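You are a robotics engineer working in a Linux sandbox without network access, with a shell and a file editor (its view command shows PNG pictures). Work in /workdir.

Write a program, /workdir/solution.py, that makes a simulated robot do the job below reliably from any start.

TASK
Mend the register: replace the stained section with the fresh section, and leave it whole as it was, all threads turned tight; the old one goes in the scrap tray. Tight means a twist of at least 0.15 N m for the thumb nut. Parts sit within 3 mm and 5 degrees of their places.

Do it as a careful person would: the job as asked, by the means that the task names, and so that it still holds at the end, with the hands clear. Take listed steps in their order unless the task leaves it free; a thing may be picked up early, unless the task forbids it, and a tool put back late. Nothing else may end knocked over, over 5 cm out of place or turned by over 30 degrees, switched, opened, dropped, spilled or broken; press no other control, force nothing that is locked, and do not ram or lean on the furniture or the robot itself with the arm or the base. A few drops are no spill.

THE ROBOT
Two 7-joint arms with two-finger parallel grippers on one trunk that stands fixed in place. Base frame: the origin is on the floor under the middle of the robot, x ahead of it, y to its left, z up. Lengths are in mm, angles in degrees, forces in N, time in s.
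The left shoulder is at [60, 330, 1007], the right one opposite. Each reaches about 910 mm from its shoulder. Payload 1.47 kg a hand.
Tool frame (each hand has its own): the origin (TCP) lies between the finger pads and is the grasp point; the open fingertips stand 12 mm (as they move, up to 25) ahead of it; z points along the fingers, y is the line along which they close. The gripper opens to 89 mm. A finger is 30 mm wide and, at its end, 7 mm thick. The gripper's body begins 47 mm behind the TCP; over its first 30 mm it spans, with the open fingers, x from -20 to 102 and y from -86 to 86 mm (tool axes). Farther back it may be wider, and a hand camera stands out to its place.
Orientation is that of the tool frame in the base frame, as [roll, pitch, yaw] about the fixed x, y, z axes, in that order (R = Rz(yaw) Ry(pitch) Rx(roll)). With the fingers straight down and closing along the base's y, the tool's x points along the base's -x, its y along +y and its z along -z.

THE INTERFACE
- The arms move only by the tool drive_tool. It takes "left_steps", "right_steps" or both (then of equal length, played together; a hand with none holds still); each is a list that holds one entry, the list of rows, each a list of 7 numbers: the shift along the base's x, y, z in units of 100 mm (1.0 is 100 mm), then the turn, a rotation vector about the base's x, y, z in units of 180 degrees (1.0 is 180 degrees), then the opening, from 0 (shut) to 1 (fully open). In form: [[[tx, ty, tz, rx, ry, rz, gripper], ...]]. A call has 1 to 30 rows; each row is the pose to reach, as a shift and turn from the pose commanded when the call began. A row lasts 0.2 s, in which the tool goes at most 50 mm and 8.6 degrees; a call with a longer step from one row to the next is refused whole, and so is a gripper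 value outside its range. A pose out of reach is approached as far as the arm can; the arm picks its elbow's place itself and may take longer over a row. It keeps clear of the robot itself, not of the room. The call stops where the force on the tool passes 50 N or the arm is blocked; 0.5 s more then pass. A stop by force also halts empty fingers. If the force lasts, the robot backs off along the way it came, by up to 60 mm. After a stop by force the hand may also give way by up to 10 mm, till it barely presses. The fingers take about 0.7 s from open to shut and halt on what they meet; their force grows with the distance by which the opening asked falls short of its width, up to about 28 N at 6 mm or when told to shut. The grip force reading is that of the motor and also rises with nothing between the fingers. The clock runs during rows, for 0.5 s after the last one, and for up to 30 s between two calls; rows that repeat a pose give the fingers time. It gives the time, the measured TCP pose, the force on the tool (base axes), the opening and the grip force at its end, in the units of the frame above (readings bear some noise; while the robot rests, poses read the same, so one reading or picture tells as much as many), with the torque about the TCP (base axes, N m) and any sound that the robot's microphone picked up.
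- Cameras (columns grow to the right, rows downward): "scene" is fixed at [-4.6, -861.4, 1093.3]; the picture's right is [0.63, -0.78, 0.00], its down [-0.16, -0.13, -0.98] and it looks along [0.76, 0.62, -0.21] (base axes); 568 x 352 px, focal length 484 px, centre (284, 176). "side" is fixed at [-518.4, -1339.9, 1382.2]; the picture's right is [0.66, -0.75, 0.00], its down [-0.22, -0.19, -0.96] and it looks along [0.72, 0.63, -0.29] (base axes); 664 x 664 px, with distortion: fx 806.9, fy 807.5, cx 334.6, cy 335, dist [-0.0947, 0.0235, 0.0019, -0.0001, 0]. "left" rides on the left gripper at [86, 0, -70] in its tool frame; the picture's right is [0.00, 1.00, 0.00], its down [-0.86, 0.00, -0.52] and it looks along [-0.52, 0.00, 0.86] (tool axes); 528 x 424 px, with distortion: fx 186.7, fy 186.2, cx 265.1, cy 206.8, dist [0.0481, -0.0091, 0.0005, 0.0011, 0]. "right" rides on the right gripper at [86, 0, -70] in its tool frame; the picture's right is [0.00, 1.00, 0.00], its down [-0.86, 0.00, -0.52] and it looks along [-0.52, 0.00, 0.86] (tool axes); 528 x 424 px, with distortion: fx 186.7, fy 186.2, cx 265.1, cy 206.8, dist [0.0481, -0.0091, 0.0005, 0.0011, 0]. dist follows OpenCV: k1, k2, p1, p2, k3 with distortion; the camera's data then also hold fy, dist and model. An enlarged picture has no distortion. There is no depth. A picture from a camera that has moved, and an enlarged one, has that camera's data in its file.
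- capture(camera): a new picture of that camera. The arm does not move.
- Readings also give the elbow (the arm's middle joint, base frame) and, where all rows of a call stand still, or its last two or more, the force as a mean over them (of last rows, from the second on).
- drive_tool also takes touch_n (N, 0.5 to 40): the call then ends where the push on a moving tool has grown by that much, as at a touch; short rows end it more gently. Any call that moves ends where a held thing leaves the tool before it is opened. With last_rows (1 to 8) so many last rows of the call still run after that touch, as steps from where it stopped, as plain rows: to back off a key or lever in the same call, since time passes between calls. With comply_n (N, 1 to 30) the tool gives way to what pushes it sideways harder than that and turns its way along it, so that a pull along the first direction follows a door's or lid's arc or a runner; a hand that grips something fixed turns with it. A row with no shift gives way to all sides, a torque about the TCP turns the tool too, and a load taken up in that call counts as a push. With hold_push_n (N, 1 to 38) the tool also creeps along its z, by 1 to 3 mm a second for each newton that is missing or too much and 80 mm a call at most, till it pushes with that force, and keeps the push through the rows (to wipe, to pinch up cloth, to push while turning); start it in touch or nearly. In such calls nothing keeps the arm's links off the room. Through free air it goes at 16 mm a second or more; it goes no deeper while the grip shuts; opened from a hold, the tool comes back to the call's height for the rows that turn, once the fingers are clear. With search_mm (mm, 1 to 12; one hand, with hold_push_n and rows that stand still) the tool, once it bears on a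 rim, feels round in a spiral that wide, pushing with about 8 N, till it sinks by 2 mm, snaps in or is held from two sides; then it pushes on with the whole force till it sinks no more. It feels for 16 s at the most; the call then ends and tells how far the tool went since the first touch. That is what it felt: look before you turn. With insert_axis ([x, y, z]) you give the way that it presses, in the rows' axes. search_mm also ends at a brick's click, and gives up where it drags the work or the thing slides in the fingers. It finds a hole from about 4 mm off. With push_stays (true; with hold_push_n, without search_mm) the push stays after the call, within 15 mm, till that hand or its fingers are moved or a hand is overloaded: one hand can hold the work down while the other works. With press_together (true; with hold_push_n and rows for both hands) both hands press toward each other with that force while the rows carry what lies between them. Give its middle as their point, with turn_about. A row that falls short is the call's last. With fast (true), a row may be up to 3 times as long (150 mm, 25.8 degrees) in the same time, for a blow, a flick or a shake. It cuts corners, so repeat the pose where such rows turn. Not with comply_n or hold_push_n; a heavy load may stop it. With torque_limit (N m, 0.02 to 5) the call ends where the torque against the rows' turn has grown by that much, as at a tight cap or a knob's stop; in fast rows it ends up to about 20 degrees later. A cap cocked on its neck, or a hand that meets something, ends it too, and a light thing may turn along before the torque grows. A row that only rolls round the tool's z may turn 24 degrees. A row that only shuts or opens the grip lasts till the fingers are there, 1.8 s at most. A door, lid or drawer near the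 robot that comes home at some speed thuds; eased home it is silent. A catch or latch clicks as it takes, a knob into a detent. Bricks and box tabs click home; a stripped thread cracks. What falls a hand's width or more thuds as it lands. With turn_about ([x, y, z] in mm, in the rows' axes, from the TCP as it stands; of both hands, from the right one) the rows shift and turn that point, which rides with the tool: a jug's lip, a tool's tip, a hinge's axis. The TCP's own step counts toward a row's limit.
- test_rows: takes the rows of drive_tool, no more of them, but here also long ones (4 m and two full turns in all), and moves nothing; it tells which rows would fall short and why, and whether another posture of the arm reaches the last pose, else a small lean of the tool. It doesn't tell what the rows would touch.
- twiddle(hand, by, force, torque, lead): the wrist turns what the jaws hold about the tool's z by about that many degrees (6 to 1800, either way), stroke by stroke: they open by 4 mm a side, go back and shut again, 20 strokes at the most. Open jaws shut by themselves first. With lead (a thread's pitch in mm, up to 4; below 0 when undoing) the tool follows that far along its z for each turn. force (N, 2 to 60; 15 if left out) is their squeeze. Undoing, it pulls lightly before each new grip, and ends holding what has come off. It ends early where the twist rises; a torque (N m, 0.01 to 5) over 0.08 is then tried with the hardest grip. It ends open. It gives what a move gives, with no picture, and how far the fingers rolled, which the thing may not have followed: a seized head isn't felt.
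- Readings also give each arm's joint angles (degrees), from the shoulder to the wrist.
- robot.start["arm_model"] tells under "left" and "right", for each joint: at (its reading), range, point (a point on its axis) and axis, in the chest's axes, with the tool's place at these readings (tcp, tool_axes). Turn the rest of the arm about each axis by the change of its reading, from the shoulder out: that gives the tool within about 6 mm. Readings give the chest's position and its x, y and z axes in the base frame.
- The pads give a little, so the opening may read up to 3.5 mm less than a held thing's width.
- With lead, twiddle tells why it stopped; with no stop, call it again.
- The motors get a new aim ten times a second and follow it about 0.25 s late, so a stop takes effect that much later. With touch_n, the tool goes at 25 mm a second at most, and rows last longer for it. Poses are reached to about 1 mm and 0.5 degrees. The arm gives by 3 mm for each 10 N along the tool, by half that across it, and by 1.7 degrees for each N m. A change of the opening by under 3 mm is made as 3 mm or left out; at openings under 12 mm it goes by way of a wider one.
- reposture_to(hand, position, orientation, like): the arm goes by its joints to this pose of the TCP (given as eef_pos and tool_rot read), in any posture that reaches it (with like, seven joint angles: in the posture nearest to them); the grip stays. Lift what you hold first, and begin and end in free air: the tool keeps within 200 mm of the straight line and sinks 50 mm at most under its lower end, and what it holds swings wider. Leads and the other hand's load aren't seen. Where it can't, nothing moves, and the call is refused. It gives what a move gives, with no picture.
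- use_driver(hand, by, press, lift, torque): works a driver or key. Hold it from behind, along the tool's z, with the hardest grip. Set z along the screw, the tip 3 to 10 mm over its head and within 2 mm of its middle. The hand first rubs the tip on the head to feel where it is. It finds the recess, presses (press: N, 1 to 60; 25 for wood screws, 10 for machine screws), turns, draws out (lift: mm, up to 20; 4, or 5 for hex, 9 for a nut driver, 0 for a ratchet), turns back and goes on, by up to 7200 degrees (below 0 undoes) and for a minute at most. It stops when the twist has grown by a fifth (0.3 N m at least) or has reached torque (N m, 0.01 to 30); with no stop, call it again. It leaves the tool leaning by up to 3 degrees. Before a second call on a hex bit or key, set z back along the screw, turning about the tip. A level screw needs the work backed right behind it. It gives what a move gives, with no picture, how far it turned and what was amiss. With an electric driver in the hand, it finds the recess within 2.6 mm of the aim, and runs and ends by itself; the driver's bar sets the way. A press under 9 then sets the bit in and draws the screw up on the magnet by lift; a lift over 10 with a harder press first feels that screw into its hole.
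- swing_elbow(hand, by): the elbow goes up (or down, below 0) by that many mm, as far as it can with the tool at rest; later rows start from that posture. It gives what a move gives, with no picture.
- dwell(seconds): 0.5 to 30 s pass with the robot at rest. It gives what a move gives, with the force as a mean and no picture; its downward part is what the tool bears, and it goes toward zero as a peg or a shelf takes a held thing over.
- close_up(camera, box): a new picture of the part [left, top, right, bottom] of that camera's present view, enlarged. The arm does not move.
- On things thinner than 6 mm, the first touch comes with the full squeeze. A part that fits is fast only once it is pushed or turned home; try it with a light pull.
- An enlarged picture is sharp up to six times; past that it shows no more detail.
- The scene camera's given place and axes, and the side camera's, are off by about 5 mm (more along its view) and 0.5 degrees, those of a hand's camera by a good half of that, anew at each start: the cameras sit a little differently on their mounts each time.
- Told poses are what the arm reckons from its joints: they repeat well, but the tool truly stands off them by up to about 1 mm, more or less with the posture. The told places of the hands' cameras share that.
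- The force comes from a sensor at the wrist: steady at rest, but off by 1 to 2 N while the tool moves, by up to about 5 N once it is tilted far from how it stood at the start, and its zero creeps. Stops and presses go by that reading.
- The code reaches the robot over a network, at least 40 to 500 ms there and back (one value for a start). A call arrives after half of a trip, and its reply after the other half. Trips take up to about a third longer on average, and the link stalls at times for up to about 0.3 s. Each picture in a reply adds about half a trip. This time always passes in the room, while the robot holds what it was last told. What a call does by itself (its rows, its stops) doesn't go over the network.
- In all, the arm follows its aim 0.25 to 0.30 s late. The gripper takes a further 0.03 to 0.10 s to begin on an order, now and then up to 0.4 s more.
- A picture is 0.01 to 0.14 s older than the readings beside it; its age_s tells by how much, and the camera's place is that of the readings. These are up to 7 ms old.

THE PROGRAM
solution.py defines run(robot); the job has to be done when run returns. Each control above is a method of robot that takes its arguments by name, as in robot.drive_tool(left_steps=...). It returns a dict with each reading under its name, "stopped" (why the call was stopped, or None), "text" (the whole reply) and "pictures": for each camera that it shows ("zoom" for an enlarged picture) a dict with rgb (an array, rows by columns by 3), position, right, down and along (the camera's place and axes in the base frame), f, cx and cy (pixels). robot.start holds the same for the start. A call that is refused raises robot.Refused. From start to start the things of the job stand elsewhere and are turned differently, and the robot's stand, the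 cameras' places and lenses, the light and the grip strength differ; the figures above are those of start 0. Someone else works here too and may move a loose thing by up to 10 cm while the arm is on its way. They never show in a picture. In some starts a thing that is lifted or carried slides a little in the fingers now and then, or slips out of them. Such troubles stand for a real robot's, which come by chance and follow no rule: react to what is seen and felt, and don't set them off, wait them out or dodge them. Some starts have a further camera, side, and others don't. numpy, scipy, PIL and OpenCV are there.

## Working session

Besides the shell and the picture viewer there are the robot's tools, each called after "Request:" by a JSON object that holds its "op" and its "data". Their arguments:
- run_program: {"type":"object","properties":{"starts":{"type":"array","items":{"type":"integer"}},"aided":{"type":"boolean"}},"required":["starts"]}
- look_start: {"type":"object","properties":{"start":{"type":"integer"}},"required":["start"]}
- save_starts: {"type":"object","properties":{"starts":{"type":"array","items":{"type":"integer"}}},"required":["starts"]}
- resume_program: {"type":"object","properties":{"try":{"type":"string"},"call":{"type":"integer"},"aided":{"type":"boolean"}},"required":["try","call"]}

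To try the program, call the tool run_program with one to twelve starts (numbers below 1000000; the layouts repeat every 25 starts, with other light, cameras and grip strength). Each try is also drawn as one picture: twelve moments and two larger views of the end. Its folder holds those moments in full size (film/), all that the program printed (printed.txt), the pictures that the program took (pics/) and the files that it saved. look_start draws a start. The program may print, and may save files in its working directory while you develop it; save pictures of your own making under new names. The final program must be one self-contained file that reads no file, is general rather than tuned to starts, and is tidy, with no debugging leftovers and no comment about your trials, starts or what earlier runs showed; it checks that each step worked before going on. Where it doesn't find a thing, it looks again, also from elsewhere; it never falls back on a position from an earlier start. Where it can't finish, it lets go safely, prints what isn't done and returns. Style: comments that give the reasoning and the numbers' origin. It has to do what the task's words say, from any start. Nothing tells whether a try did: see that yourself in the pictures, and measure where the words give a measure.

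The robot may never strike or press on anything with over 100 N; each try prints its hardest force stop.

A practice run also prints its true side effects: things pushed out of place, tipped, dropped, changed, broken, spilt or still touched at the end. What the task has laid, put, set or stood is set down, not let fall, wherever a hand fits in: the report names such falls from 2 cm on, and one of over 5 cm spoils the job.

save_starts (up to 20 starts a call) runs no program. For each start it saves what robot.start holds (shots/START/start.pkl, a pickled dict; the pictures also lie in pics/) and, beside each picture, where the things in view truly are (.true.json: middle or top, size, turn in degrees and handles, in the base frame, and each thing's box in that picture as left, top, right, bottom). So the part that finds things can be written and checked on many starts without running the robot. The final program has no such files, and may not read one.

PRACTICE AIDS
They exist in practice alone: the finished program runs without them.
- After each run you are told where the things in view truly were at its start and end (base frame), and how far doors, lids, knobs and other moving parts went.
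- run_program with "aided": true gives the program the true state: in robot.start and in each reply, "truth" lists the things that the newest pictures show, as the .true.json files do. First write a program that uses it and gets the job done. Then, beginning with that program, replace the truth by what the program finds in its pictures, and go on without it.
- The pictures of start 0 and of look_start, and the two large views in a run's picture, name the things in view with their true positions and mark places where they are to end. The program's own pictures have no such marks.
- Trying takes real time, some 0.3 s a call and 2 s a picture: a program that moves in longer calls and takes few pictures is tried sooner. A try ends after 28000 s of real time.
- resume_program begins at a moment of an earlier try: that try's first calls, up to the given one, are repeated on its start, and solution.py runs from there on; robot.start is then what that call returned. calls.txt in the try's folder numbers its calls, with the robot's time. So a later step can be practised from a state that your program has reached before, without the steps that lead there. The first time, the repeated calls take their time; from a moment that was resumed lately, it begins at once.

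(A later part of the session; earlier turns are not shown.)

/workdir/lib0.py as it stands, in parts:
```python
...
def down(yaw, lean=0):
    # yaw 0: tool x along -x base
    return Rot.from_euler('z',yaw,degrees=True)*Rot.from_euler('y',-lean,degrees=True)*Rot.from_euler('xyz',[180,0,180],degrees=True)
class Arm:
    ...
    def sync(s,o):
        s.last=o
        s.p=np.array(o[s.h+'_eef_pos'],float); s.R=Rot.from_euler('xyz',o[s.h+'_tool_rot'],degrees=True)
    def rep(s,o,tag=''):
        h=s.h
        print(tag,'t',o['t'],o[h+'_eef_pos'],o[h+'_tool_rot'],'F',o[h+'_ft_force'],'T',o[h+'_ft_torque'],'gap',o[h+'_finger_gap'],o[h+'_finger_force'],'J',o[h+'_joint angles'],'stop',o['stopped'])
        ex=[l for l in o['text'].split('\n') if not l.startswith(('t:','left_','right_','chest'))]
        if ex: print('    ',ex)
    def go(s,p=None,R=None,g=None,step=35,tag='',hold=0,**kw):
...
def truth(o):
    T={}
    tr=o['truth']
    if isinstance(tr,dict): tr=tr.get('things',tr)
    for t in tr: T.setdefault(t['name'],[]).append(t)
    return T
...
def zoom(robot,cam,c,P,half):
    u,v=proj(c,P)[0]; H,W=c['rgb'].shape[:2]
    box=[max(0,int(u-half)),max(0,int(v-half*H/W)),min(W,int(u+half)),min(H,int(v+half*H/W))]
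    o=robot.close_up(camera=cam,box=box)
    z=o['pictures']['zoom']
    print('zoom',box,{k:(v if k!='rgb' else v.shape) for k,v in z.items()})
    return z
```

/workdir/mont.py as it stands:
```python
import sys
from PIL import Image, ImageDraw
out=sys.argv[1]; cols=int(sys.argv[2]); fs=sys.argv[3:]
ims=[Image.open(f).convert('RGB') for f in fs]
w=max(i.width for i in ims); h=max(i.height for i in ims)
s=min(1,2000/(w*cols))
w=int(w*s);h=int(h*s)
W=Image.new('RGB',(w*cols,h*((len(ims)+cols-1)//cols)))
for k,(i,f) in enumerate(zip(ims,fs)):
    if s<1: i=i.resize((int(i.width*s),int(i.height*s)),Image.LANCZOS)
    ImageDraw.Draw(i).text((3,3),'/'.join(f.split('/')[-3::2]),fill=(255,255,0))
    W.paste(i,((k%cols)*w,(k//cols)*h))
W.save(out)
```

```bash
cd /workdir; grep -v "^     \[" runs/004_start1/printed.txt | cut -c1-230 | head -30
```

```text
 cmd [ 400.  330. 1050.] t 1.8 [399.9, 330.7, 1050.0] [-179.7, 0.0, 179.9] F [-0.3, -0.2, 0.0] T [0.04, -0.04, 0.0] gap 88.8 0.1 J [54.8, -39.0, -40.3, 127.8, -23.8, 84.2, -156.3] stop None
 cmd [ 560. -130.  850.] t 3.9 [560.6, -130.3, 850.1] [179.9, 0.0, 140.2] F [-0.2, -0.2, 0.2] T [0.04, -0.03, 0.0] gap 88.8 0.1 J [56.6, 25.9, -38.7, 109.5, 20.6, 51.5, -132.5] stop None
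 cmd [ 560. -130.  790.] t 5.5 [568.9, -119.1, 811.1] [176.3, 0.2, 140.7] F [1.8, 8.9, 27.4] T [0.92, -0.49, 0.08] gap 88.1 0.1 J [52.9, 29.4, -33.6, 111.2, 25.9, 43.0, -136.3] stop None
touch 89 cmd [ 560. -130.  760.] t 6.7 [569.7, -119.2, 811.3] [175.6, 0.2, 140.6] F [-2.0, -2.1, 4.3] T [0.15, -0.04, 0.04] gap 88.1 0.1 J [52.3, 29.0, -32.9, 111.7, 26.0, 42.2, -136.5] stop stopped in row 3 (right hand): the forc
 cmd [ 560. -130.  790.] t 7.5 [569.2, -120.3, 809.2] [172.9, 0.5, 141.0] F [1.4, 7.2, 27.3] T [0.91, -0.42, 0.03] gap 88.1 0.1 J [51.3, 27.6, -31.5, 114.4, 27.8, 38.2, -138.9] stop None
 cmd [ 560. -130.  790.] t 13.7 [563.3, -127.2, 794.7] [175.0, 0.5, 140.7] F [0.0, 2.0, 9.8] T [0.24, -0.27, 0.03] gap 69.7 4.2 J [51.4, 29.0, -31.5, 114.8, 27.3, 38.2, -138.3] stop None
touch 65 cmd [ 560. -130.  760.] t 14.9 [563.7, -126.7, 795.3] [174.3, 0.7, 140.7] F [-1.2, -0.4, 3.7] T [0.07, -0.07, 0.01] gap 68.3 0.9 J [51.1, 28.6, -31.1, 115.4, 27.5, 37.3, -138.6] stop stopped in row 3 (right hand): the for
 cmd [ 560. -130.  790.] t 15.7 [563.1, -127.2, 793.6] [173.9, 0.8, 140.7] F [3.8, 3.0, 6.3] T [0.06, -0.06, -0.05] gap 69.7 4.3 J [50.9, 28.4, -30.8, 116.0, 27.8, 36.4, -139.0] stop None
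 cmd [ 560. -130.  790.] t 22.0 [563.8, -126.5, 796.6] [173.6, 0.7, 140.7] F [2.1, 2.9, 10.8] T [0.23, -0.21, -0.07] gap 60.5 4.8 J [50.8, 28.0, -30.7, 116.0, 28.0, 36.5, -139.1] stop None
touch 55 cmd [ 560. -130.  760.] t 23.0 [563.9, -126.3, 797.8] [173.3, 0.7, 140.8] F [-1.2, -0.4, 3.9] T [0.04, -0.06, 0.01] gap 59.1 1.3 J [50.6, 27.7, -30.5, 116.1, 27.9, 36.3, -139.1] stop stopped in row 2 (right hand): the for
 cmd [ 560. -130.  790.] t 23.9 [563.9, -126.5, 795.6] [172.5, 1.0, 140.8] F [2.6, 4.8, 9.4] T [0.12, -0.17, -0.03] gap 60.7 5.1 J [50.2, 27.5, -29.9, 117.0, 28.6, 34.8, -140.0] stop None
 cmd [ 560. -130.  790.] t 30.1 [565.5, -125.5, 801.0] [171.8, 1.1, 140.9] F [1.4, 4.1, 17.3] T [0.27, -0.2, -0.02] gap 40.0 11.3 J [50.2, 26.9, -29.9, 117.1, 28.6, 34.6, -140.2] stop None
touch 32 cmd [ 560. -130.  760.] t 31.1 [565.3, -126.5, 801.8] [172.0, 1.1, 140.9] F [-2.3, -1.0, 4.0] T [-0.07, 0.05, 0.04] gap 38.4 7.2 J [50.0, 26.6, -29.8, 117.2, 28.1, 34.7, -139.8] stop stopped in row 2 (right hand): the for
 cmd [ 560. -130.  790.] t 32.5 [565.0, -126.3, 800.8] [170.8, 1.5, 140.9] F [0.6, 1.4, 17.7] T [0.08, 0.04, -0.03] gap 39.1 17.3 J [49.6, 26.2, -29.0, 118.3, 29.0, 32.7, -140.8] stop None
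 cmd [ 560. -130.  790.] t 38.8 [564.9, -126.7, 800.8] [170.8, 1.5, 140.9] F [-0.1, 0.7, 17.9] T [0.07, -0.01, 0.0] gap 38.9 17.2 J [49.6, 26.1, -29.1, 118.4, 28.9, 32.7, -140.8] stop None
touch 24 cmd [ 560. -130.  760.] t 39.8 [564.4, -128.1, 801.9] [171.0, 1.5, 141.0] F [-3.6, -2.4, 5.3] T [-0.18, 0.06, 0.11] gap 36.1 17.3 J [49.4, 25.8, -29.0, 118.5, 28.3, 32.9, -140.5] stop stopped in row 2 (right hand): the fo
 cmd [ 560. -130.  790.] t 40.6 [564.0, -128.6, 801.7] [170.3, 1.7, 141.0] F [-5.5, -2.7, 22.9] T [-0.11, 0.23, 0.11] gap 34.5 17.5 J [48.9, 25.4, -28.4, 119.2, 28.9, 31.8, -141.3] stop None
 cmd [ 560. -130.  790.] t 46.9 [564.9, -128.2, 801.7] [170.0, 1.8, 141.0] F [-2.7, -1.7, 21.4] T [-0.12, 0.12, 0.11] gap 34.0 16.5 J [48.9, 25.4, -28.3, 119.2, 29.1, 31.4, -141.4] stop None
touch 0 cmd [ 560. -130.  760.] t 47.9 [564.9, -128.9, 802.5] [170.1, 1.8, 141.1] F [-1.9, -1.0, 3.5] T [-0.06, 0.01, 0.01] gap 33.6 13.5 J [48.7, 25.2, -28.1, 119.3, 28.6, 31.5, -141.1] stop stopped in row 2 (right hand): the for
 cmd [ 560. -130.  790.] t 48.7 [564.7, -128.8, 801.4] [169.2, 2.1, 141.0] F [-3.0, -1.3, 20.9] T [0.0, 0.06, 0.08] gap 34.0 14.7 J [48.1, 24.9, -27.4, 120.1, 29.4, 29.9, -142.0] stop None
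 cmd [ 560. -130.  880.] t 50.0 [560.5, -128.9, 878.5] [170.3, 1.8, 141.1] F [-0.1, 0.3, -0.1] T [-0.03, -0.02, 0.0] gap 40.7 0.3 J [51.7, 15.4, -32.2, 118.3, 17.8, 40.4, -132.9] stop None
 cmd [617. -55. 884.] t 51.2 [617.9, -54.5, 883.4] [-179.8, 0.0, 119.7] F [-0.1, -0.1, -0.1] T [0.02, -0.02, 0.0] gap 40.5 0.0 J [50.4, 38.6, -33.1, 82.8, 22.0, 65.4, -106.0] stop None
 cmd [617. -55. 834.] t 53.2 [617.2, -54.6, 833.4] [180.0, -0.1, 119.9] F [-0.2, -0.1, 0.0] T [0.02, -0.02, 0.0] gap 40.5 0.1 J [49.4, 41.5, -30.8, 86.2, 23.4, 58.9, -107.1] stop None
zoom [194, 195, 334, 307] {'position': array([573.9,  20.7, 902.9]), 'right': array([ 8.671e-01,  4.980e-01, -6.000e-04]), 'down': array([ 0.4269, -0.7427,  0.5158]), 'along': array([ 0.2565, -0.4475, -0.8567]), 'f': 708.6, 'cx': 
twiddle t 56.2 [617.4, -54.5, 833.0] [180.0, -0.1, 119.9] F [-0.1, 0.0, -0.1] T [0.0, -0.01, 0.01] gap 0.0 20.3 J [49.4, 41.5, -30.8, 86.1, 23.4, 58.8, -107.2] stop the jaws are shut, and hold nothing
    T register back board [572.0, -42.0, 788.0] -83.0 0 [757.0, 819.0]
    T fresh section [794.0, 160.0, 761.0] -42.0 0 [757.0, 766.0]
    T register front board [572.0, -42.0, 804.0] -83.0 0 [800.0, 808.0]
    T thumb nut [581.0, 15.0, 814.0] -83.0 0 [808.0, 819.0]
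    T thumb nut [595.0, -95.0, 814.0] -81.0 0 [808.0, 819.0]
```

View /workdir/runs/004_start1/film.png

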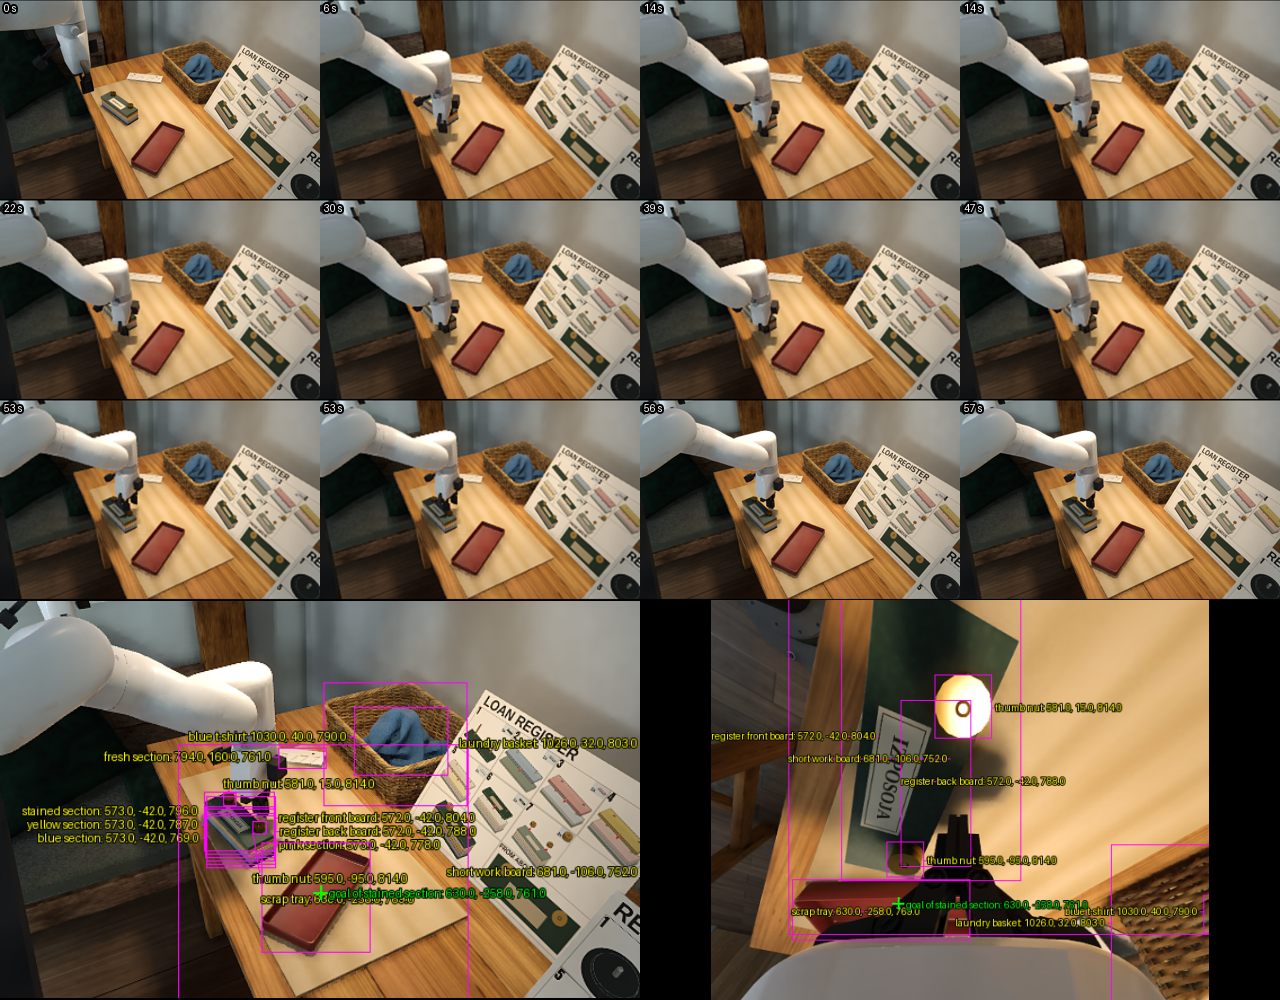

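```bash
cd /workdir; cat >> lib0.py <<'EOF'
def show(robot,cam='scene'):
    o=robot.capture(camera=cam)
    for t in o['truth']:
        if 'centre' in t and t['name'] in ('thumb nut','register back board','register front board','stained section','fresh section'): print('    T',t['name'],t['centre'],t['yaw'],t['tilt'],t['foot_top_z'])
    return o
EOF
sed -i "s/if not l.startswith(('t:','left_','right_','chest'))/if not l.startswith(('t:','left_','right_','chest','left joints','right joints','stopped'))/" lib0.py
cat lib0.py > solution.py; cat >> solution.py <<'EOF'
def run(robot):
    T=truth(robot.start)
    b=T['register front board'][0]
    A=Arm(robot,'right'); L=Arm(robot,'left')
    n=min(T['thumb nut'],key=lambda t:t['centre'][1]); N=np.array(n['centre'])
    L.go([610,150,850],down(90),tag='')
    for g in (89,65,55,32,24,0):
        L.go([610,150,795],g=g,hold=1)
        robot.capture(camera='left')
        L.go([610,150,760],touch_n=2,step=1.5,tag='touch %d'%g)
        L.rep(robot.dwell(seconds=0.5),'dwell')
        L.go([610,150,795],down(90))
    L.go([610,150,900],g=89)
    L.go([400,330,1050])
    A.go(N+[0,0,70],down(-60),g=40)
    c=robot.capture(camera='right')['pictures']['right']
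    A.go(N+[0,0,20],step=15,hold=2)
    c=robot.capture(camera='right')['pictures']['right']
    zoom(robot,'right',c,N,70)
    for i in range(4):
        o=robot.twiddle(hand='right',by=-720,lead=-1.0,force=25)
        A.rep(o,'twiddle'); A.sync(o)
        c=show(robot,'right')['pictures']['right']
        zoom(robot,'right',c,N,70)
        if o['right_finger_gap']<26: break
EOF
```

```text
(no output)
```

Request:
{"op": "run_program", "data": {"starts": [1], "aided": true}}

```text
start 1: the program ran to its end; ended at 260 s after 50 calls; force stops 0; side effects: register nut is still touched; picture: runs/005_start1/film.png
truly, at the start (base frame, mm): register back board middle [588.0, -6.0, 788.0], turned -75.0 degrees; blue section middle [589.0, -6.0, 769.0], turned -75.0 degrees; pink section middle [589.0, -6.0, 778.0], turned -75.0 degrees; yellow section middle [589.0, -6.0, 787.0], turned -75.0 degrees; fresh section middle [794.0, 160.0, 761.0], turned -42.0 degrees; register front board middle [588.0, -6.0, 804.0], turned -75.0 degrees; thumb nut middle [590.0, 51.0, 814.0], turned -75.0 degrees; thumb nut middle [617.0, -55.0, 814.0], turned -75.0 degrees; stained section middle [589.0, -6.0, 796.0], turned -75.0 degrees; scrap tray top [630.0, -257.0, 761.0], turned -60.0 degrees; scrap tray middle [630.0, -257.0, 769.0], turned -60.0 degrees; short work board middle [681.0, -106.0, 752.0], turned -93.0 degrees
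truly, at the end (base frame, mm): register back board middle [588.0, -7.0, 788.0], turned -75.0 degrees; blue section middle [588.0, -7.0, 769.0], turned -75.0 degrees; pink section middle [588.0, -7.0, 778.0], turned -75.0 degrees; yellow section middle [588.0, -7.0, 787.0], turned -75.0 degrees; fresh section middle [794.0, 160.0, 761.0], turned -42.0 degrees; register front board middle [588.0, -7.0, 804.0], turned -75.0 degrees; thumb nut middle [589.0, 50.0, 814.0], turned -75.0 degrees; thumb nut middle [617.0, -56.0, 825.0], turned 177.0 degrees; stained section middle [588.0, -7.0, 796.0], turned -75.0 degrees; scrap tray top [630.0, -257.0, 761.0], turned -60.0 degrees; short work board middle [681.0, -106.0, 752.0], turned -93.0 degrees; scrap tray middle [630.0, -257.0, 769.0], turned -60.0 degrees; laundry basket middle [1026.0, 32.0, 803.0], turned -95.0 degrees; blue t-shirt middle [1030.0, 40.0, 790.0], its own corners (two of the hem, then the upper outer ends) [[950.0, 39.0, 757.0], [1022.0, 44.0, 757.0], [1071.0, -61.0, 757.0], [982.0, 120.0, 757.0]], the middle of its top edge [1116.0, 10.0, 764.0], 20% lying open
0.0', 'strokes: 5']
    T register back board [587.0, -8.0, 788.0] -76.0 0 [757.0, 819.0]
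    T fresh section [794.0, 160.0, 761.0] -42.0 0 [757.0, 766.0]
    T register front board [587.0, -8.0, 804.0] -76.0 0 [800.0, 808.0]
    T thumb nut [589.0, 49.0, 814.0] -76.0 0 [808.0, 819.0]
    T thumb nut [615.0, -58.0, 818.0] -83.0 0 [812.0, 823.0]
    T stained section [587.0, -8.0, 796.0] -76.0 0 [791.0, 800.0]
zoom [200, 189, 340, 301] {'position': array([570.1,  20.4, 907.2]), 'right': array([0.872 , 0.4895, 0.0013]), 'down': array([ 0.4151, -0.741 ,  0.528 ]), 'along': array([ 0.2594, -0.4599, -0.8493]), 'f': 709.0, 'cx': 246.0, 'cy': 69.2, 'age_s': 0.091, 'rgb': (425, 528, 3)}
twiddle t 241.3 [616.9, -56.0, 842.3] [179.0, 1.0, 120.0] F [-0.3, -0.1, -0.1] T [0.01, -0.04, 0.01] gap 34.5 0.1 J [9.2, 37.6, 22.3, 88.1, -17.3, 56.6, -83.3] stop None
     ['fingers rolled: -720.0', 'strokes: 5']
    T register back board [588.0, -7.0, 788.0] -75.0 0 [757.0, 819.0]
    T fresh section [794.0, 160.0, 761.0] -42.0 0 [757.0, 766.0]
    T register front board [588.0, -7.0, 804.0] -75.0 0 [800.0, 808.0]
    T thumb nut [589.0, 50.0, 814.0] -75.0 0 [808.0, 819.0]
    T thumb nut [617.0, -56.0, 820.0] -83.0 0 [814.0, 825.0]
    T stained section [588.0, -7.0, 796.0] -75.0 0 [791.0, 800.0]
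zoom [195, 183, 335, 296] {'position': array([571.3,  19.7, 910.3]), 'right': array([0.866 , 0.4997, 0.0172]), 'down': array([ 0.4151, -0.7378,  0.5322]), 'along': array([ 0.2787, -0.4537, -0.8465]), 'f': 706.4, 'cx': 264.6, 'cy': 90.2, 'age_s': 0.089, 'rgb': (425, 528, 3)}
twiddle t 259.6 [615.8, -55.9, 847.7] [-179.3, 1.1, -160.1] F [-0.1, 0.0, -0.5] T [0.0, -0.01, -0.01] gap 22.1 27.9 J [-1.7, 41.2, 37.5, 87.3, -28.6, 60.2, -156.8] stop it has come off its thread and is still held
     ['fingers rolled: -260.0', 'strokes: 2']
    T register back board [588.0, -7.0, 788.0] -75.0 0 [757.0, 819.0]
    T fresh section [794.0, 160.0, 761.0] -42.0 0 [757.0, 766.0]
    T register front board [588.0, -7.0, 804.0] -75.0 0 [800.0, 808.0]
    T thumb nut [589.0, 50.0, 814.0] -75.0 0 [808.0, 819.0]
    T thumb nut [617.0, -56.0, 825.0] 177.0 3 [819.0, 831.0]
    T stained section [588.0, -7.0, 796.0] -75.0 0 [791.0, 800.0]
zoom [196, 181, 336, 293] {'position': array([532.5, -85.5, 915.7]), 'right': array([-0.3393,  0.9406, -0.0117]), 'down': array([0.794 , 0.2931, 0.5326]), 'along': array([ 0.5044,  0.1714, -0.8462]), 'f': 709.4, 'cx': 260.9, 'cy': 99.0, 'age_s': 0.085, 'rgb': (425, 528, 3)}
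```

```bash
cd /workdir; grep -E "touch|dwell|twiddle|fingers|nut|back" runs/005_start1/printed.txt | cut -c1-200 | head -28; ls runs/005_start1/pics/*.png | tr '\n' ' '; python3 mont.py view/m.png 4 $(ls runs/005_start1/pics/*.png | grep -v 000_ | sed -n '1p;3p;5p;6p;7p;8p;10p;16p')
```

```text
touch 89 cmd [610. 150. 760.] t 9.2 [609.8, 150.0, 769.6] [-179.9, -0.2, -89.9] F [-0.1, -0.6, 0.4] T [0.09, 0.0, 0.0] gap 88.8 0.2 J [45.2, 40.5, -31.4, 100.6, 27.9, 46.7, -89.6] stop stopped in row 
dwell t 10.3 [609.9, 149.9, 769.7] [-179.9, -0.2, -89.9] F [0.1, -0.5, 0.1] T [0.07, 0.01, 0.0] gap 88.8 0.0 J [45.2, 40.5, -31.4, 100.6, 27.9, 46.7, -89.6] stop None
touch 65 cmd [610. 150. 760.] t 16.1 [610.4, 150.1, 777.7] [179.9, 0.5, -90.0] F [-0.6, 0.3, 0.8] T [-0.04, -0.07, 0.0] gap 64.9 0.0 J [45.3, 39.8, -31.5, 100.1, 26.2, 47.9, -88.3] stop stopped in row
dwell t 17.2 [610.5, 150.1, 777.8] [179.9, 0.5, -90.0] F [-0.5, 0.2, 0.5] T [-0.04, -0.06, -0.01] gap 64.9 0.1 J [45.3, 39.8, -31.5, 100.1, 26.2, 47.9, -88.3] stop None
touch 55 cmd [610. 150. 760.] t 22.7 [609.8, 150.2, 779.6] [-179.9, -0.2, -90.0] F [0.2, -0.2, 0.8] T [0.03, 0.02, -0.01] gap 54.7 0.0 J [44.6, 39.0, -30.8, 100.7, 26.2, 47.4, -88.6] stop stopped in r
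dwell t 23.8 [609.8, 150.2, 779.6] [-179.9, -0.2, -90.0] F [0.0, -0.2, 0.6] T [0.02, 0.0, 0.0] gap 54.7 0.0 J [44.6, 39.0, -30.8, 100.7, 26.2, 47.4, -88.6] stop None
touch 32 cmd [610. 150. 760.] t 29.1 [610.2, 149.7, 782.3] [-179.9, -0.2, -90.0] F [0.2, 0.1, 0.9] T [0.01, 0.01, -0.01] gap 32.0 0.0 J [44.3, 38.6, -30.4, 100.6, 25.6, 47.7, -88.1] stop stopped in ro
dwell t 30.2 [610.1, 149.6, 782.3] [-179.9, -0.2, -90.0] F [0.0, 0.0, 0.5] T [0.0, 0.0, 0.0] gap 32.0 0.0 J [44.3, 38.6, -30.4, 100.6, 25.6, 47.6, -88.1] stop None
touch 24 cmd [610. 150. 760.] t 35.1 [610.3, 150.2, 783.0] [179.6, 0.0, -90.0] F [-0.3, -0.3, 0.7] T [0.03, -0.03, -0.01] gap 23.9 0.1 J [43.9, 38.7, -30.1, 100.1, 24.9, 48.3, -87.7] stop stopped in r
dwell t 36.2 [610.4, 150.3, 783.0] [179.7, 0.0, -90.0] F [-0.1, -0.4, 0.4] T [0.05, -0.04, -0.01] gap 23.9 0.0 J [43.9, 38.7, -30.1, 100.1, 24.9, 48.3, -87.7] stop None
touch 0 cmd [610. 150. 760.] t 41.5 [609.7, 149.9, 781.9] [-179.7, 0.2, -90.0] F [0.1, -0.3, 0.2] T [0.05, 0.02, 0.0] gap 0.0 23.0 J [44.1, 38.3, -29.8, 100.9, 24.5, 47.1, -87.3] stop stopped in row 1
dwell t 42.6 [609.7, 149.9, 781.9] [-179.7, 0.2, -90.0] F [0.2, -0.2, 0.2] T [0.03, 0.03, 0.0] gap 0.0 22.9 J [44.1, 38.3, -29.9, 100.9, 24.5, 47.1, -87.3] stop None
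twiddle t 119.7 [615.6, -55.1, 837.1] [-179.8, 0.2, 119.6] F [-0.1, -0.1, -0.2] T [0.02, -0.02, 0.02] gap 35.6 0.2 J [21.0, 36.9, 6.9, 87.1, -5.2, 56.5, -90.2] stop None
     ['fingers rolled: -720.0', 'strokes: 6']
    T register back board [587.0, -6.0, 788.0] -76.0 0 [757.0, 819.0]
    T thumb nut [589.0, 51.0, 814.0] -76.0 0 [808.0, 819.0]
    T thumb nut [616.0, -56.0, 816.0] -82.0 0 [810.0, 821.0]
twiddle t 180.2 [613.5, -55.8, 839.2] [179.9, 0.8, 119.3] F [-0.3, 0.0, -0.1] T [0.01, -0.04, 0.01] gap 34.5 0.0 J [12.0, 37.4, 18.8, 88.0, -14.4, 56.9, -84.2] stop None
     ['fingers rolled: -720.0', 'strokes: 5']
    T register back board [587.0, -8.0, 788.0] -76.0 0 [757.0, 819.0]
    T thumb nut [589.0, 49.0, 814.0] -76.0 0 [808.0, 819.0]
    T thumb nut [615.0, -58.0, 818.0] -83.0 0 [812.0, 823.0]
twiddle t 241.3 [616.9, -56.0, 842.3] [179.0, 1.0, 120.0] F [-0.3, -0.1, -0.1] T [0.01, -0.04, 0.01] gap 34.5 0.1 J [9.2, 37.6, 22.3, 88.1, -17.3, 56.6, -83.3] stop None
     ['fingers rolled: -720.0', 'strokes: 5']
    T register back board [588.0, -7.0, 788.0] -75.0 0 [757.0, 819.0]
    T thumb nut [589.0, 50.0, 814.0] -75.0 0 [808.0, 819.0]
    T thumb nut [617.0, -56.0, 820.0] -83.0 0 [814.0, 825.0]
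twiddle t 259.6 [615.8, -55.9, 847.7] [-179.3, 1.1, -160.1] F [-0.1, 0.0, -0.5] T [0.0, -0.01, -0.01] gap 22.1 27.9 J [-1.7, 41.2, 37.5, 87.3, -28.6, 60.2, -156.8] stop it has come off its thread and 
runs/005_start1/pics/000_left.png runs/005_start1/pics/000_right.png runs/005_start1/pics/000_scene.png runs/005_start1/pics/000_side.png runs/005_start1/pics/003_left.png runs/005_start1/pics/009_left.png runs/005_start1/pics/015_left.png runs/005_start1/pics/021_left.png runs/005_start1/pics/027_left.png runs/005_start1/pics/033_left.png runs/005_start1/pics/042_right.png runs/005_start1/pics/044_right.png runs/005_start1/pics/045_zoom.png runs/005_start1/pics/048_right.png runs/005_start1/pics/049_zoom.png runs/005_start1/pics/052_right.png runs/005_start1/pics/053_zoom.png runs/005_start1/pics/056_right.png runs/005_start1/pics/057_zoom.png runs/005_start1/pics/060_right.png runs/005_start1/pics/061_zoom.png 
```

View /workdir/view/m.png

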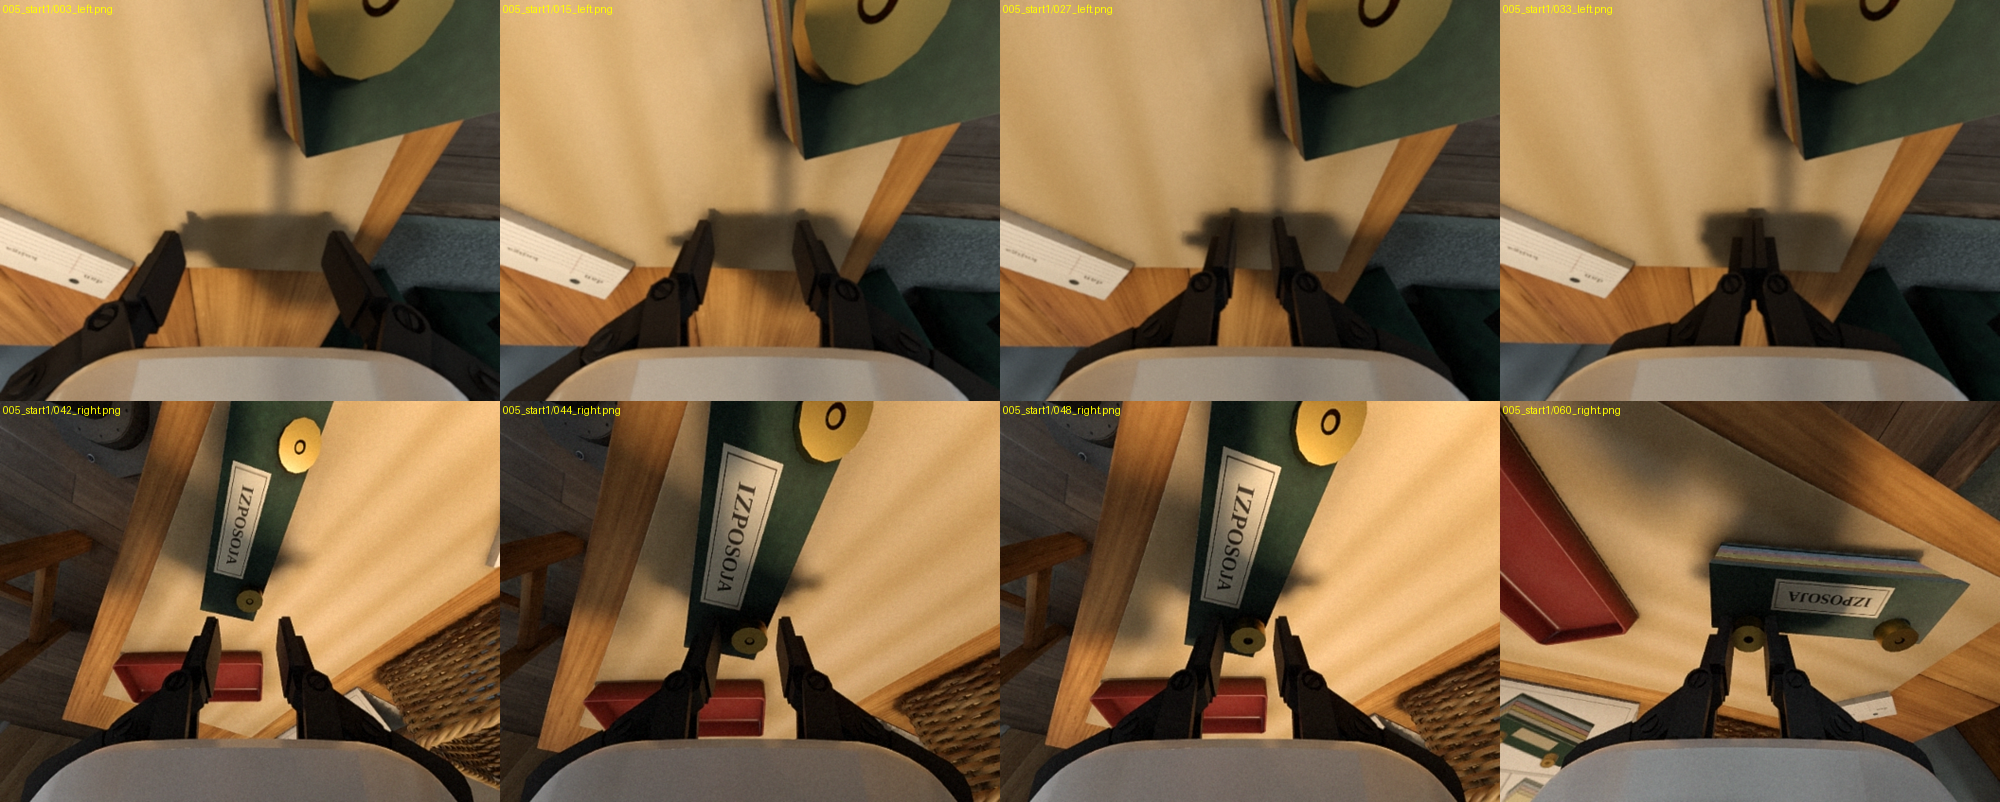

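```bash
cd /workdir; tail -4 runs/005_start1/calls.txt; cat >> lib0.py <<'EOF'
def roll(A,deg,dz,g,step=20,tag='roll',**kw):
    # deg>0: counter-clockwise from above
    n=int(np.ceil(abs(deg)/step)); A.g=g/89
    rows=[[0,0,dz*k/n/100,0,0,deg*k/n/180,A.g] for k in range(1,n+1)]
    o=A.r.drive_tool(**{A.h+'_steps':[rows]},**kw)
    A.p=A.p+[0,0,dz]; A.R=Rot.from_euler('z',deg,degrees=True)*A.R
    A.rep(o,tag)
    if o['stopped']: A.sync(o)
    return o
EOF
cat lib0.py > solution.py; cat >> solution.py <<'EOF'
def run(robot):
    print([k for k in robot.start])
    A=Arm(robot,'right'); L=Arm(robot,'left')
    A.go(A.p+[0,0,15],step=3)
    c=robot.capture(camera='right')['pictures']['right']
    zoom(robot,'right',c,[617,-56,825],50)
    A.go([690,-110,860],down(-30))
    A.go([690,-110,795],hold=1)
    A.go([690,-110,780],touch_n=2,step=1.5,tag='setdown')
    A.go(g=40); A.go(A.p+[0,0,25])
    c=show(robot,'right')['pictures']['right']
    zoom(robot,'right',c,[690,-110,765],50)
    A.go(A.p+[0,0,100]); A.go([450,-300,1000])
    N=np.array([589.3,50,814.])
    L.go(N+[0,0,70],down(40),g=36)
    L.go(N+[0,0,22],step=10,hold=1)
    L.go(g=0,tag='shut')
    for i in range(6): roll(L,5,0,0,step=2,tag='break')
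    roll(L,240,0.75,0)
    for i in range(9):
        L.go(g=33,tag='open')
        roll(L,-270,0,33,step=24,tag='back')
        L.go(g=0,tag='shut')
        roll(L,270,0.75,0,step=23)
        if i>=5:
            o=L.go(L.p+[0,0,1.0],hold=2,tag='pull'); L.go(L.p-[0,0,1.0],hold=2,tag='unpull')
            show(robot)
EOF
```

```text
47 241.5 s close_up
48 259.6 s twiddle
49 259.7 s capture
50 259.8 s close_up
```

Request:
{"op": "resume_program", "data": {"try": "005_start1", "call": 48, "aided": true}}

```text
start 1: the program ran to its end; ended at 377 s after 70 calls; force stops 0; side effects: register nut is still touched; picture: runs/006_start1/film.png
truly, at the start (base frame, mm): register back board middle [588.0, -6.0, 788.0], turned -75.0 degrees; blue section middle [589.0, -6.0, 769.0], turned -75.0 degrees; pink section middle [589.0, -6.0, 778.0], turned -75.0 degrees; yellow section middle [589.0, -6.0, 787.0], turned -75.0 degrees; fresh section middle [794.0, 160.0, 761.0], turned -42.0 degrees; register front board middle [588.0, -6.0, 804.0], turned -75.0 degrees; thumb nut middle [590.0, 51.0, 814.0], turned -75.0 degrees; thumb nut middle [617.0, -55.0, 814.0], turned -75.0 degrees; stained section middle [589.0, -6.0, 796.0], turned -75.0 degrees; scrap tray top [630.0, -257.0, 761.0], turned -60.0 degrees; scrap tray middle [630.0, -257.0, 769.0], turned -60.0 degrees; short work board middle [681.0, -106.0, 752.0], turned -93.0 degrees
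truly, at the end (base frame, mm): register back board middle [622.0, 4.0, 788.0], turned -38.0 degrees; blue section middle [622.0, 4.0, 769.0], turned -38.0 degrees; pink section middle [622.0, 4.0, 778.0], turned -38.0 degrees; yellow section middle [622.0, 4.0, 787.0], turned -38.0 degrees; fresh section middle [794.0, 160.0, 761.0], turned -42.0 degrees; register front board middle [622.0, 4.0, 805.0], turned -38.0 degrees; thumb nut middle [588.0, 51.0, 821.0], turned 108.0 degrees; thumb nut middle [691.0, -110.0, 762.0], turned 128.0 degrees; stained section middle [622.0, 4.0, 796.0], turned -38.0 degrees; scrap tray top [630.0, -257.0, 761.0], turned -60.0 degrees; short work board middle [681.0, -106.0, 752.0], turned -93.0 degrees; scrap tray middle [630.0, -257.0, 769.0], turned -60.0 degrees; laundry basket middle [1026.0, 32.0, 803.0], turned -95.0 degrees; blue t-shirt middle [1030.0, 40.0, 790.0], its own corners (two of the hem, then the upper outer ends) [[950.0, 39.0, 757.0], [1022.0, 44.0, 757.0], [1071.0, -61.0, 757.0], [982.0, 120.0, 757.0]], the middle of its top edge [1116.0, 10.0, 764.0], 20% lying open
.8 J [53.2, 36.1, -31.5, 93.4, 21.6, 56.7, -125.4] stop None
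roll t 363.2 [588.5, 50.4, 843.0] [-179.9, -0.2, 130.3] F [-0.2, 0.0, -0.3] T [0.01, -0.03, -0.01] gap 22.1 28.1 J [76.9, 60.0, -72.5, 89.9, 58.7, 75.1, 126.2] stop None
pull cmd [589.3  50.  843.8] t 364.4 [588.5, 50.5, 843.9] [-179.9, -0.2, 130.1] F [0.0, -0.1, -0.5] T [0.02, -0.01, -0.01] gap 22.1 28.1 J [76.8, 59.8, -72.5, 89.9, 58.5, 75.1, 126.1] stop None
unpull cmd [589.3  50.  842.8] t 365.7 [588.5, 50.8, 842.5] [-179.9, -0.2, 130.1] F [0.2, -0.3, -0.3] T [0.04, 0.0, -0.01] gap 22.1 28.1 J [76.8, 59.9, -72.4, 89.9, 58.6, 75.0, 126.0] stop None
    T register back board [622.0, 4.0, 788.0] -38.0 0 [757.0, 819.0]
    T fresh section [794.0, 160.0, 761.0] -42.0 0 [757.0, 766.0]
    T register front board [622.0, 4.0, 805.0] -38.0 0 [801.0, 809.0]
    T thumb nut [588.0, 51.0, 821.0] -162.0 0 [815.0, 826.0]
    T thumb nut [691.0, -110.0, 762.0] 128.0 0 [757.0, 768.0]
    T stained section [622.0, 4.0, 796.0] -38.0 0 [792.0, 801.0]
open cmd [589.3  50.  842.8] t 366.9 [588.5, 50.8, 842.5] [-179.9, -0.2, 130.1] F [0.0, -0.3, 0.0] T [0.06, -0.01, -0.01] gap 32.4 0.2 J [76.8, 59.9, -72.4, 89.9, 58.6, 75.0, 126.0] stop None
back t 369.9 [588.9, 50.3, 843.9] [-179.7, 0.2, -140.2] F [0.3, -0.1, 0.1] T [0.03, 0.04, -0.01] gap 32.4 0.0 J [53.3, 35.7, -31.5, 93.8, 21.4, 56.2, -125.5] stop None
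shut cmd [589.3  50.  842.8] t 370.9 [588.4, 50.7, 842.8] [-179.8, 0.2, -140.1] F [0.3, -0.2, 0.5] T [0.04, 0.02, 0.0] gap 22.1 28.1 J [53.3, 35.8, -31.5, 93.8, 21.5, 56.1, -125.5] stop None
roll t 374.0 [588.7, 50.4, 843.9] [-180.0, 0.0, 129.9] F [0.0, -0.1, -0.1] T [0.03, 0.0, 0.0] gap 22.1 27.9 J [76.9, 59.8, -72.5, 90.0, 58.7, 75.0, 125.8] stop None
pull cmd [589.3  50.  844.5] t 375.2 [588.6, 50.5, 845.1] [-180.0, 0.0, 129.9] F [-0.2, -0.1, -0.3] T [0.04, -0.03, 0.0] gap 22.1 28.0 J [76.9, 59.7, -72.5, 90.0, 58.5, 75.0, 125.9] stop None
unpull cmd [589.3  50.  843.5] t 376.4 [588.6, 50.3, 843.6] [-180.0, 0.0, 129.9] F [0.1, -0.1, 0.0] T [0.02, 0.0, 0.0] gap 22.1 28.2 J [76.9, 59.8, -72.4, 90.0, 58.6, 74.9, 125.9] stop None
    T register back board [622.0, 4.0, 788.0] -38.0 0 [757.0, 819.0]
    T fresh section [794.0, 160.0, 761.0] -42.0 0 [757.0, 766.0]
    T register front board [622.0, 4.0, 805.0] -38.0 0 [801.0, 809.0]
    T thumb nut [588.0, 51.0, 821.0] 108.0 1 [816.0, 827.0]
    T thumb nut [691.0, -110.0, 762.0] 128.0 0 [757.0, 768.0]
    T stained section [622.0, 4.0, 796.0] -38.0 0 [792.0, 801.0]
```

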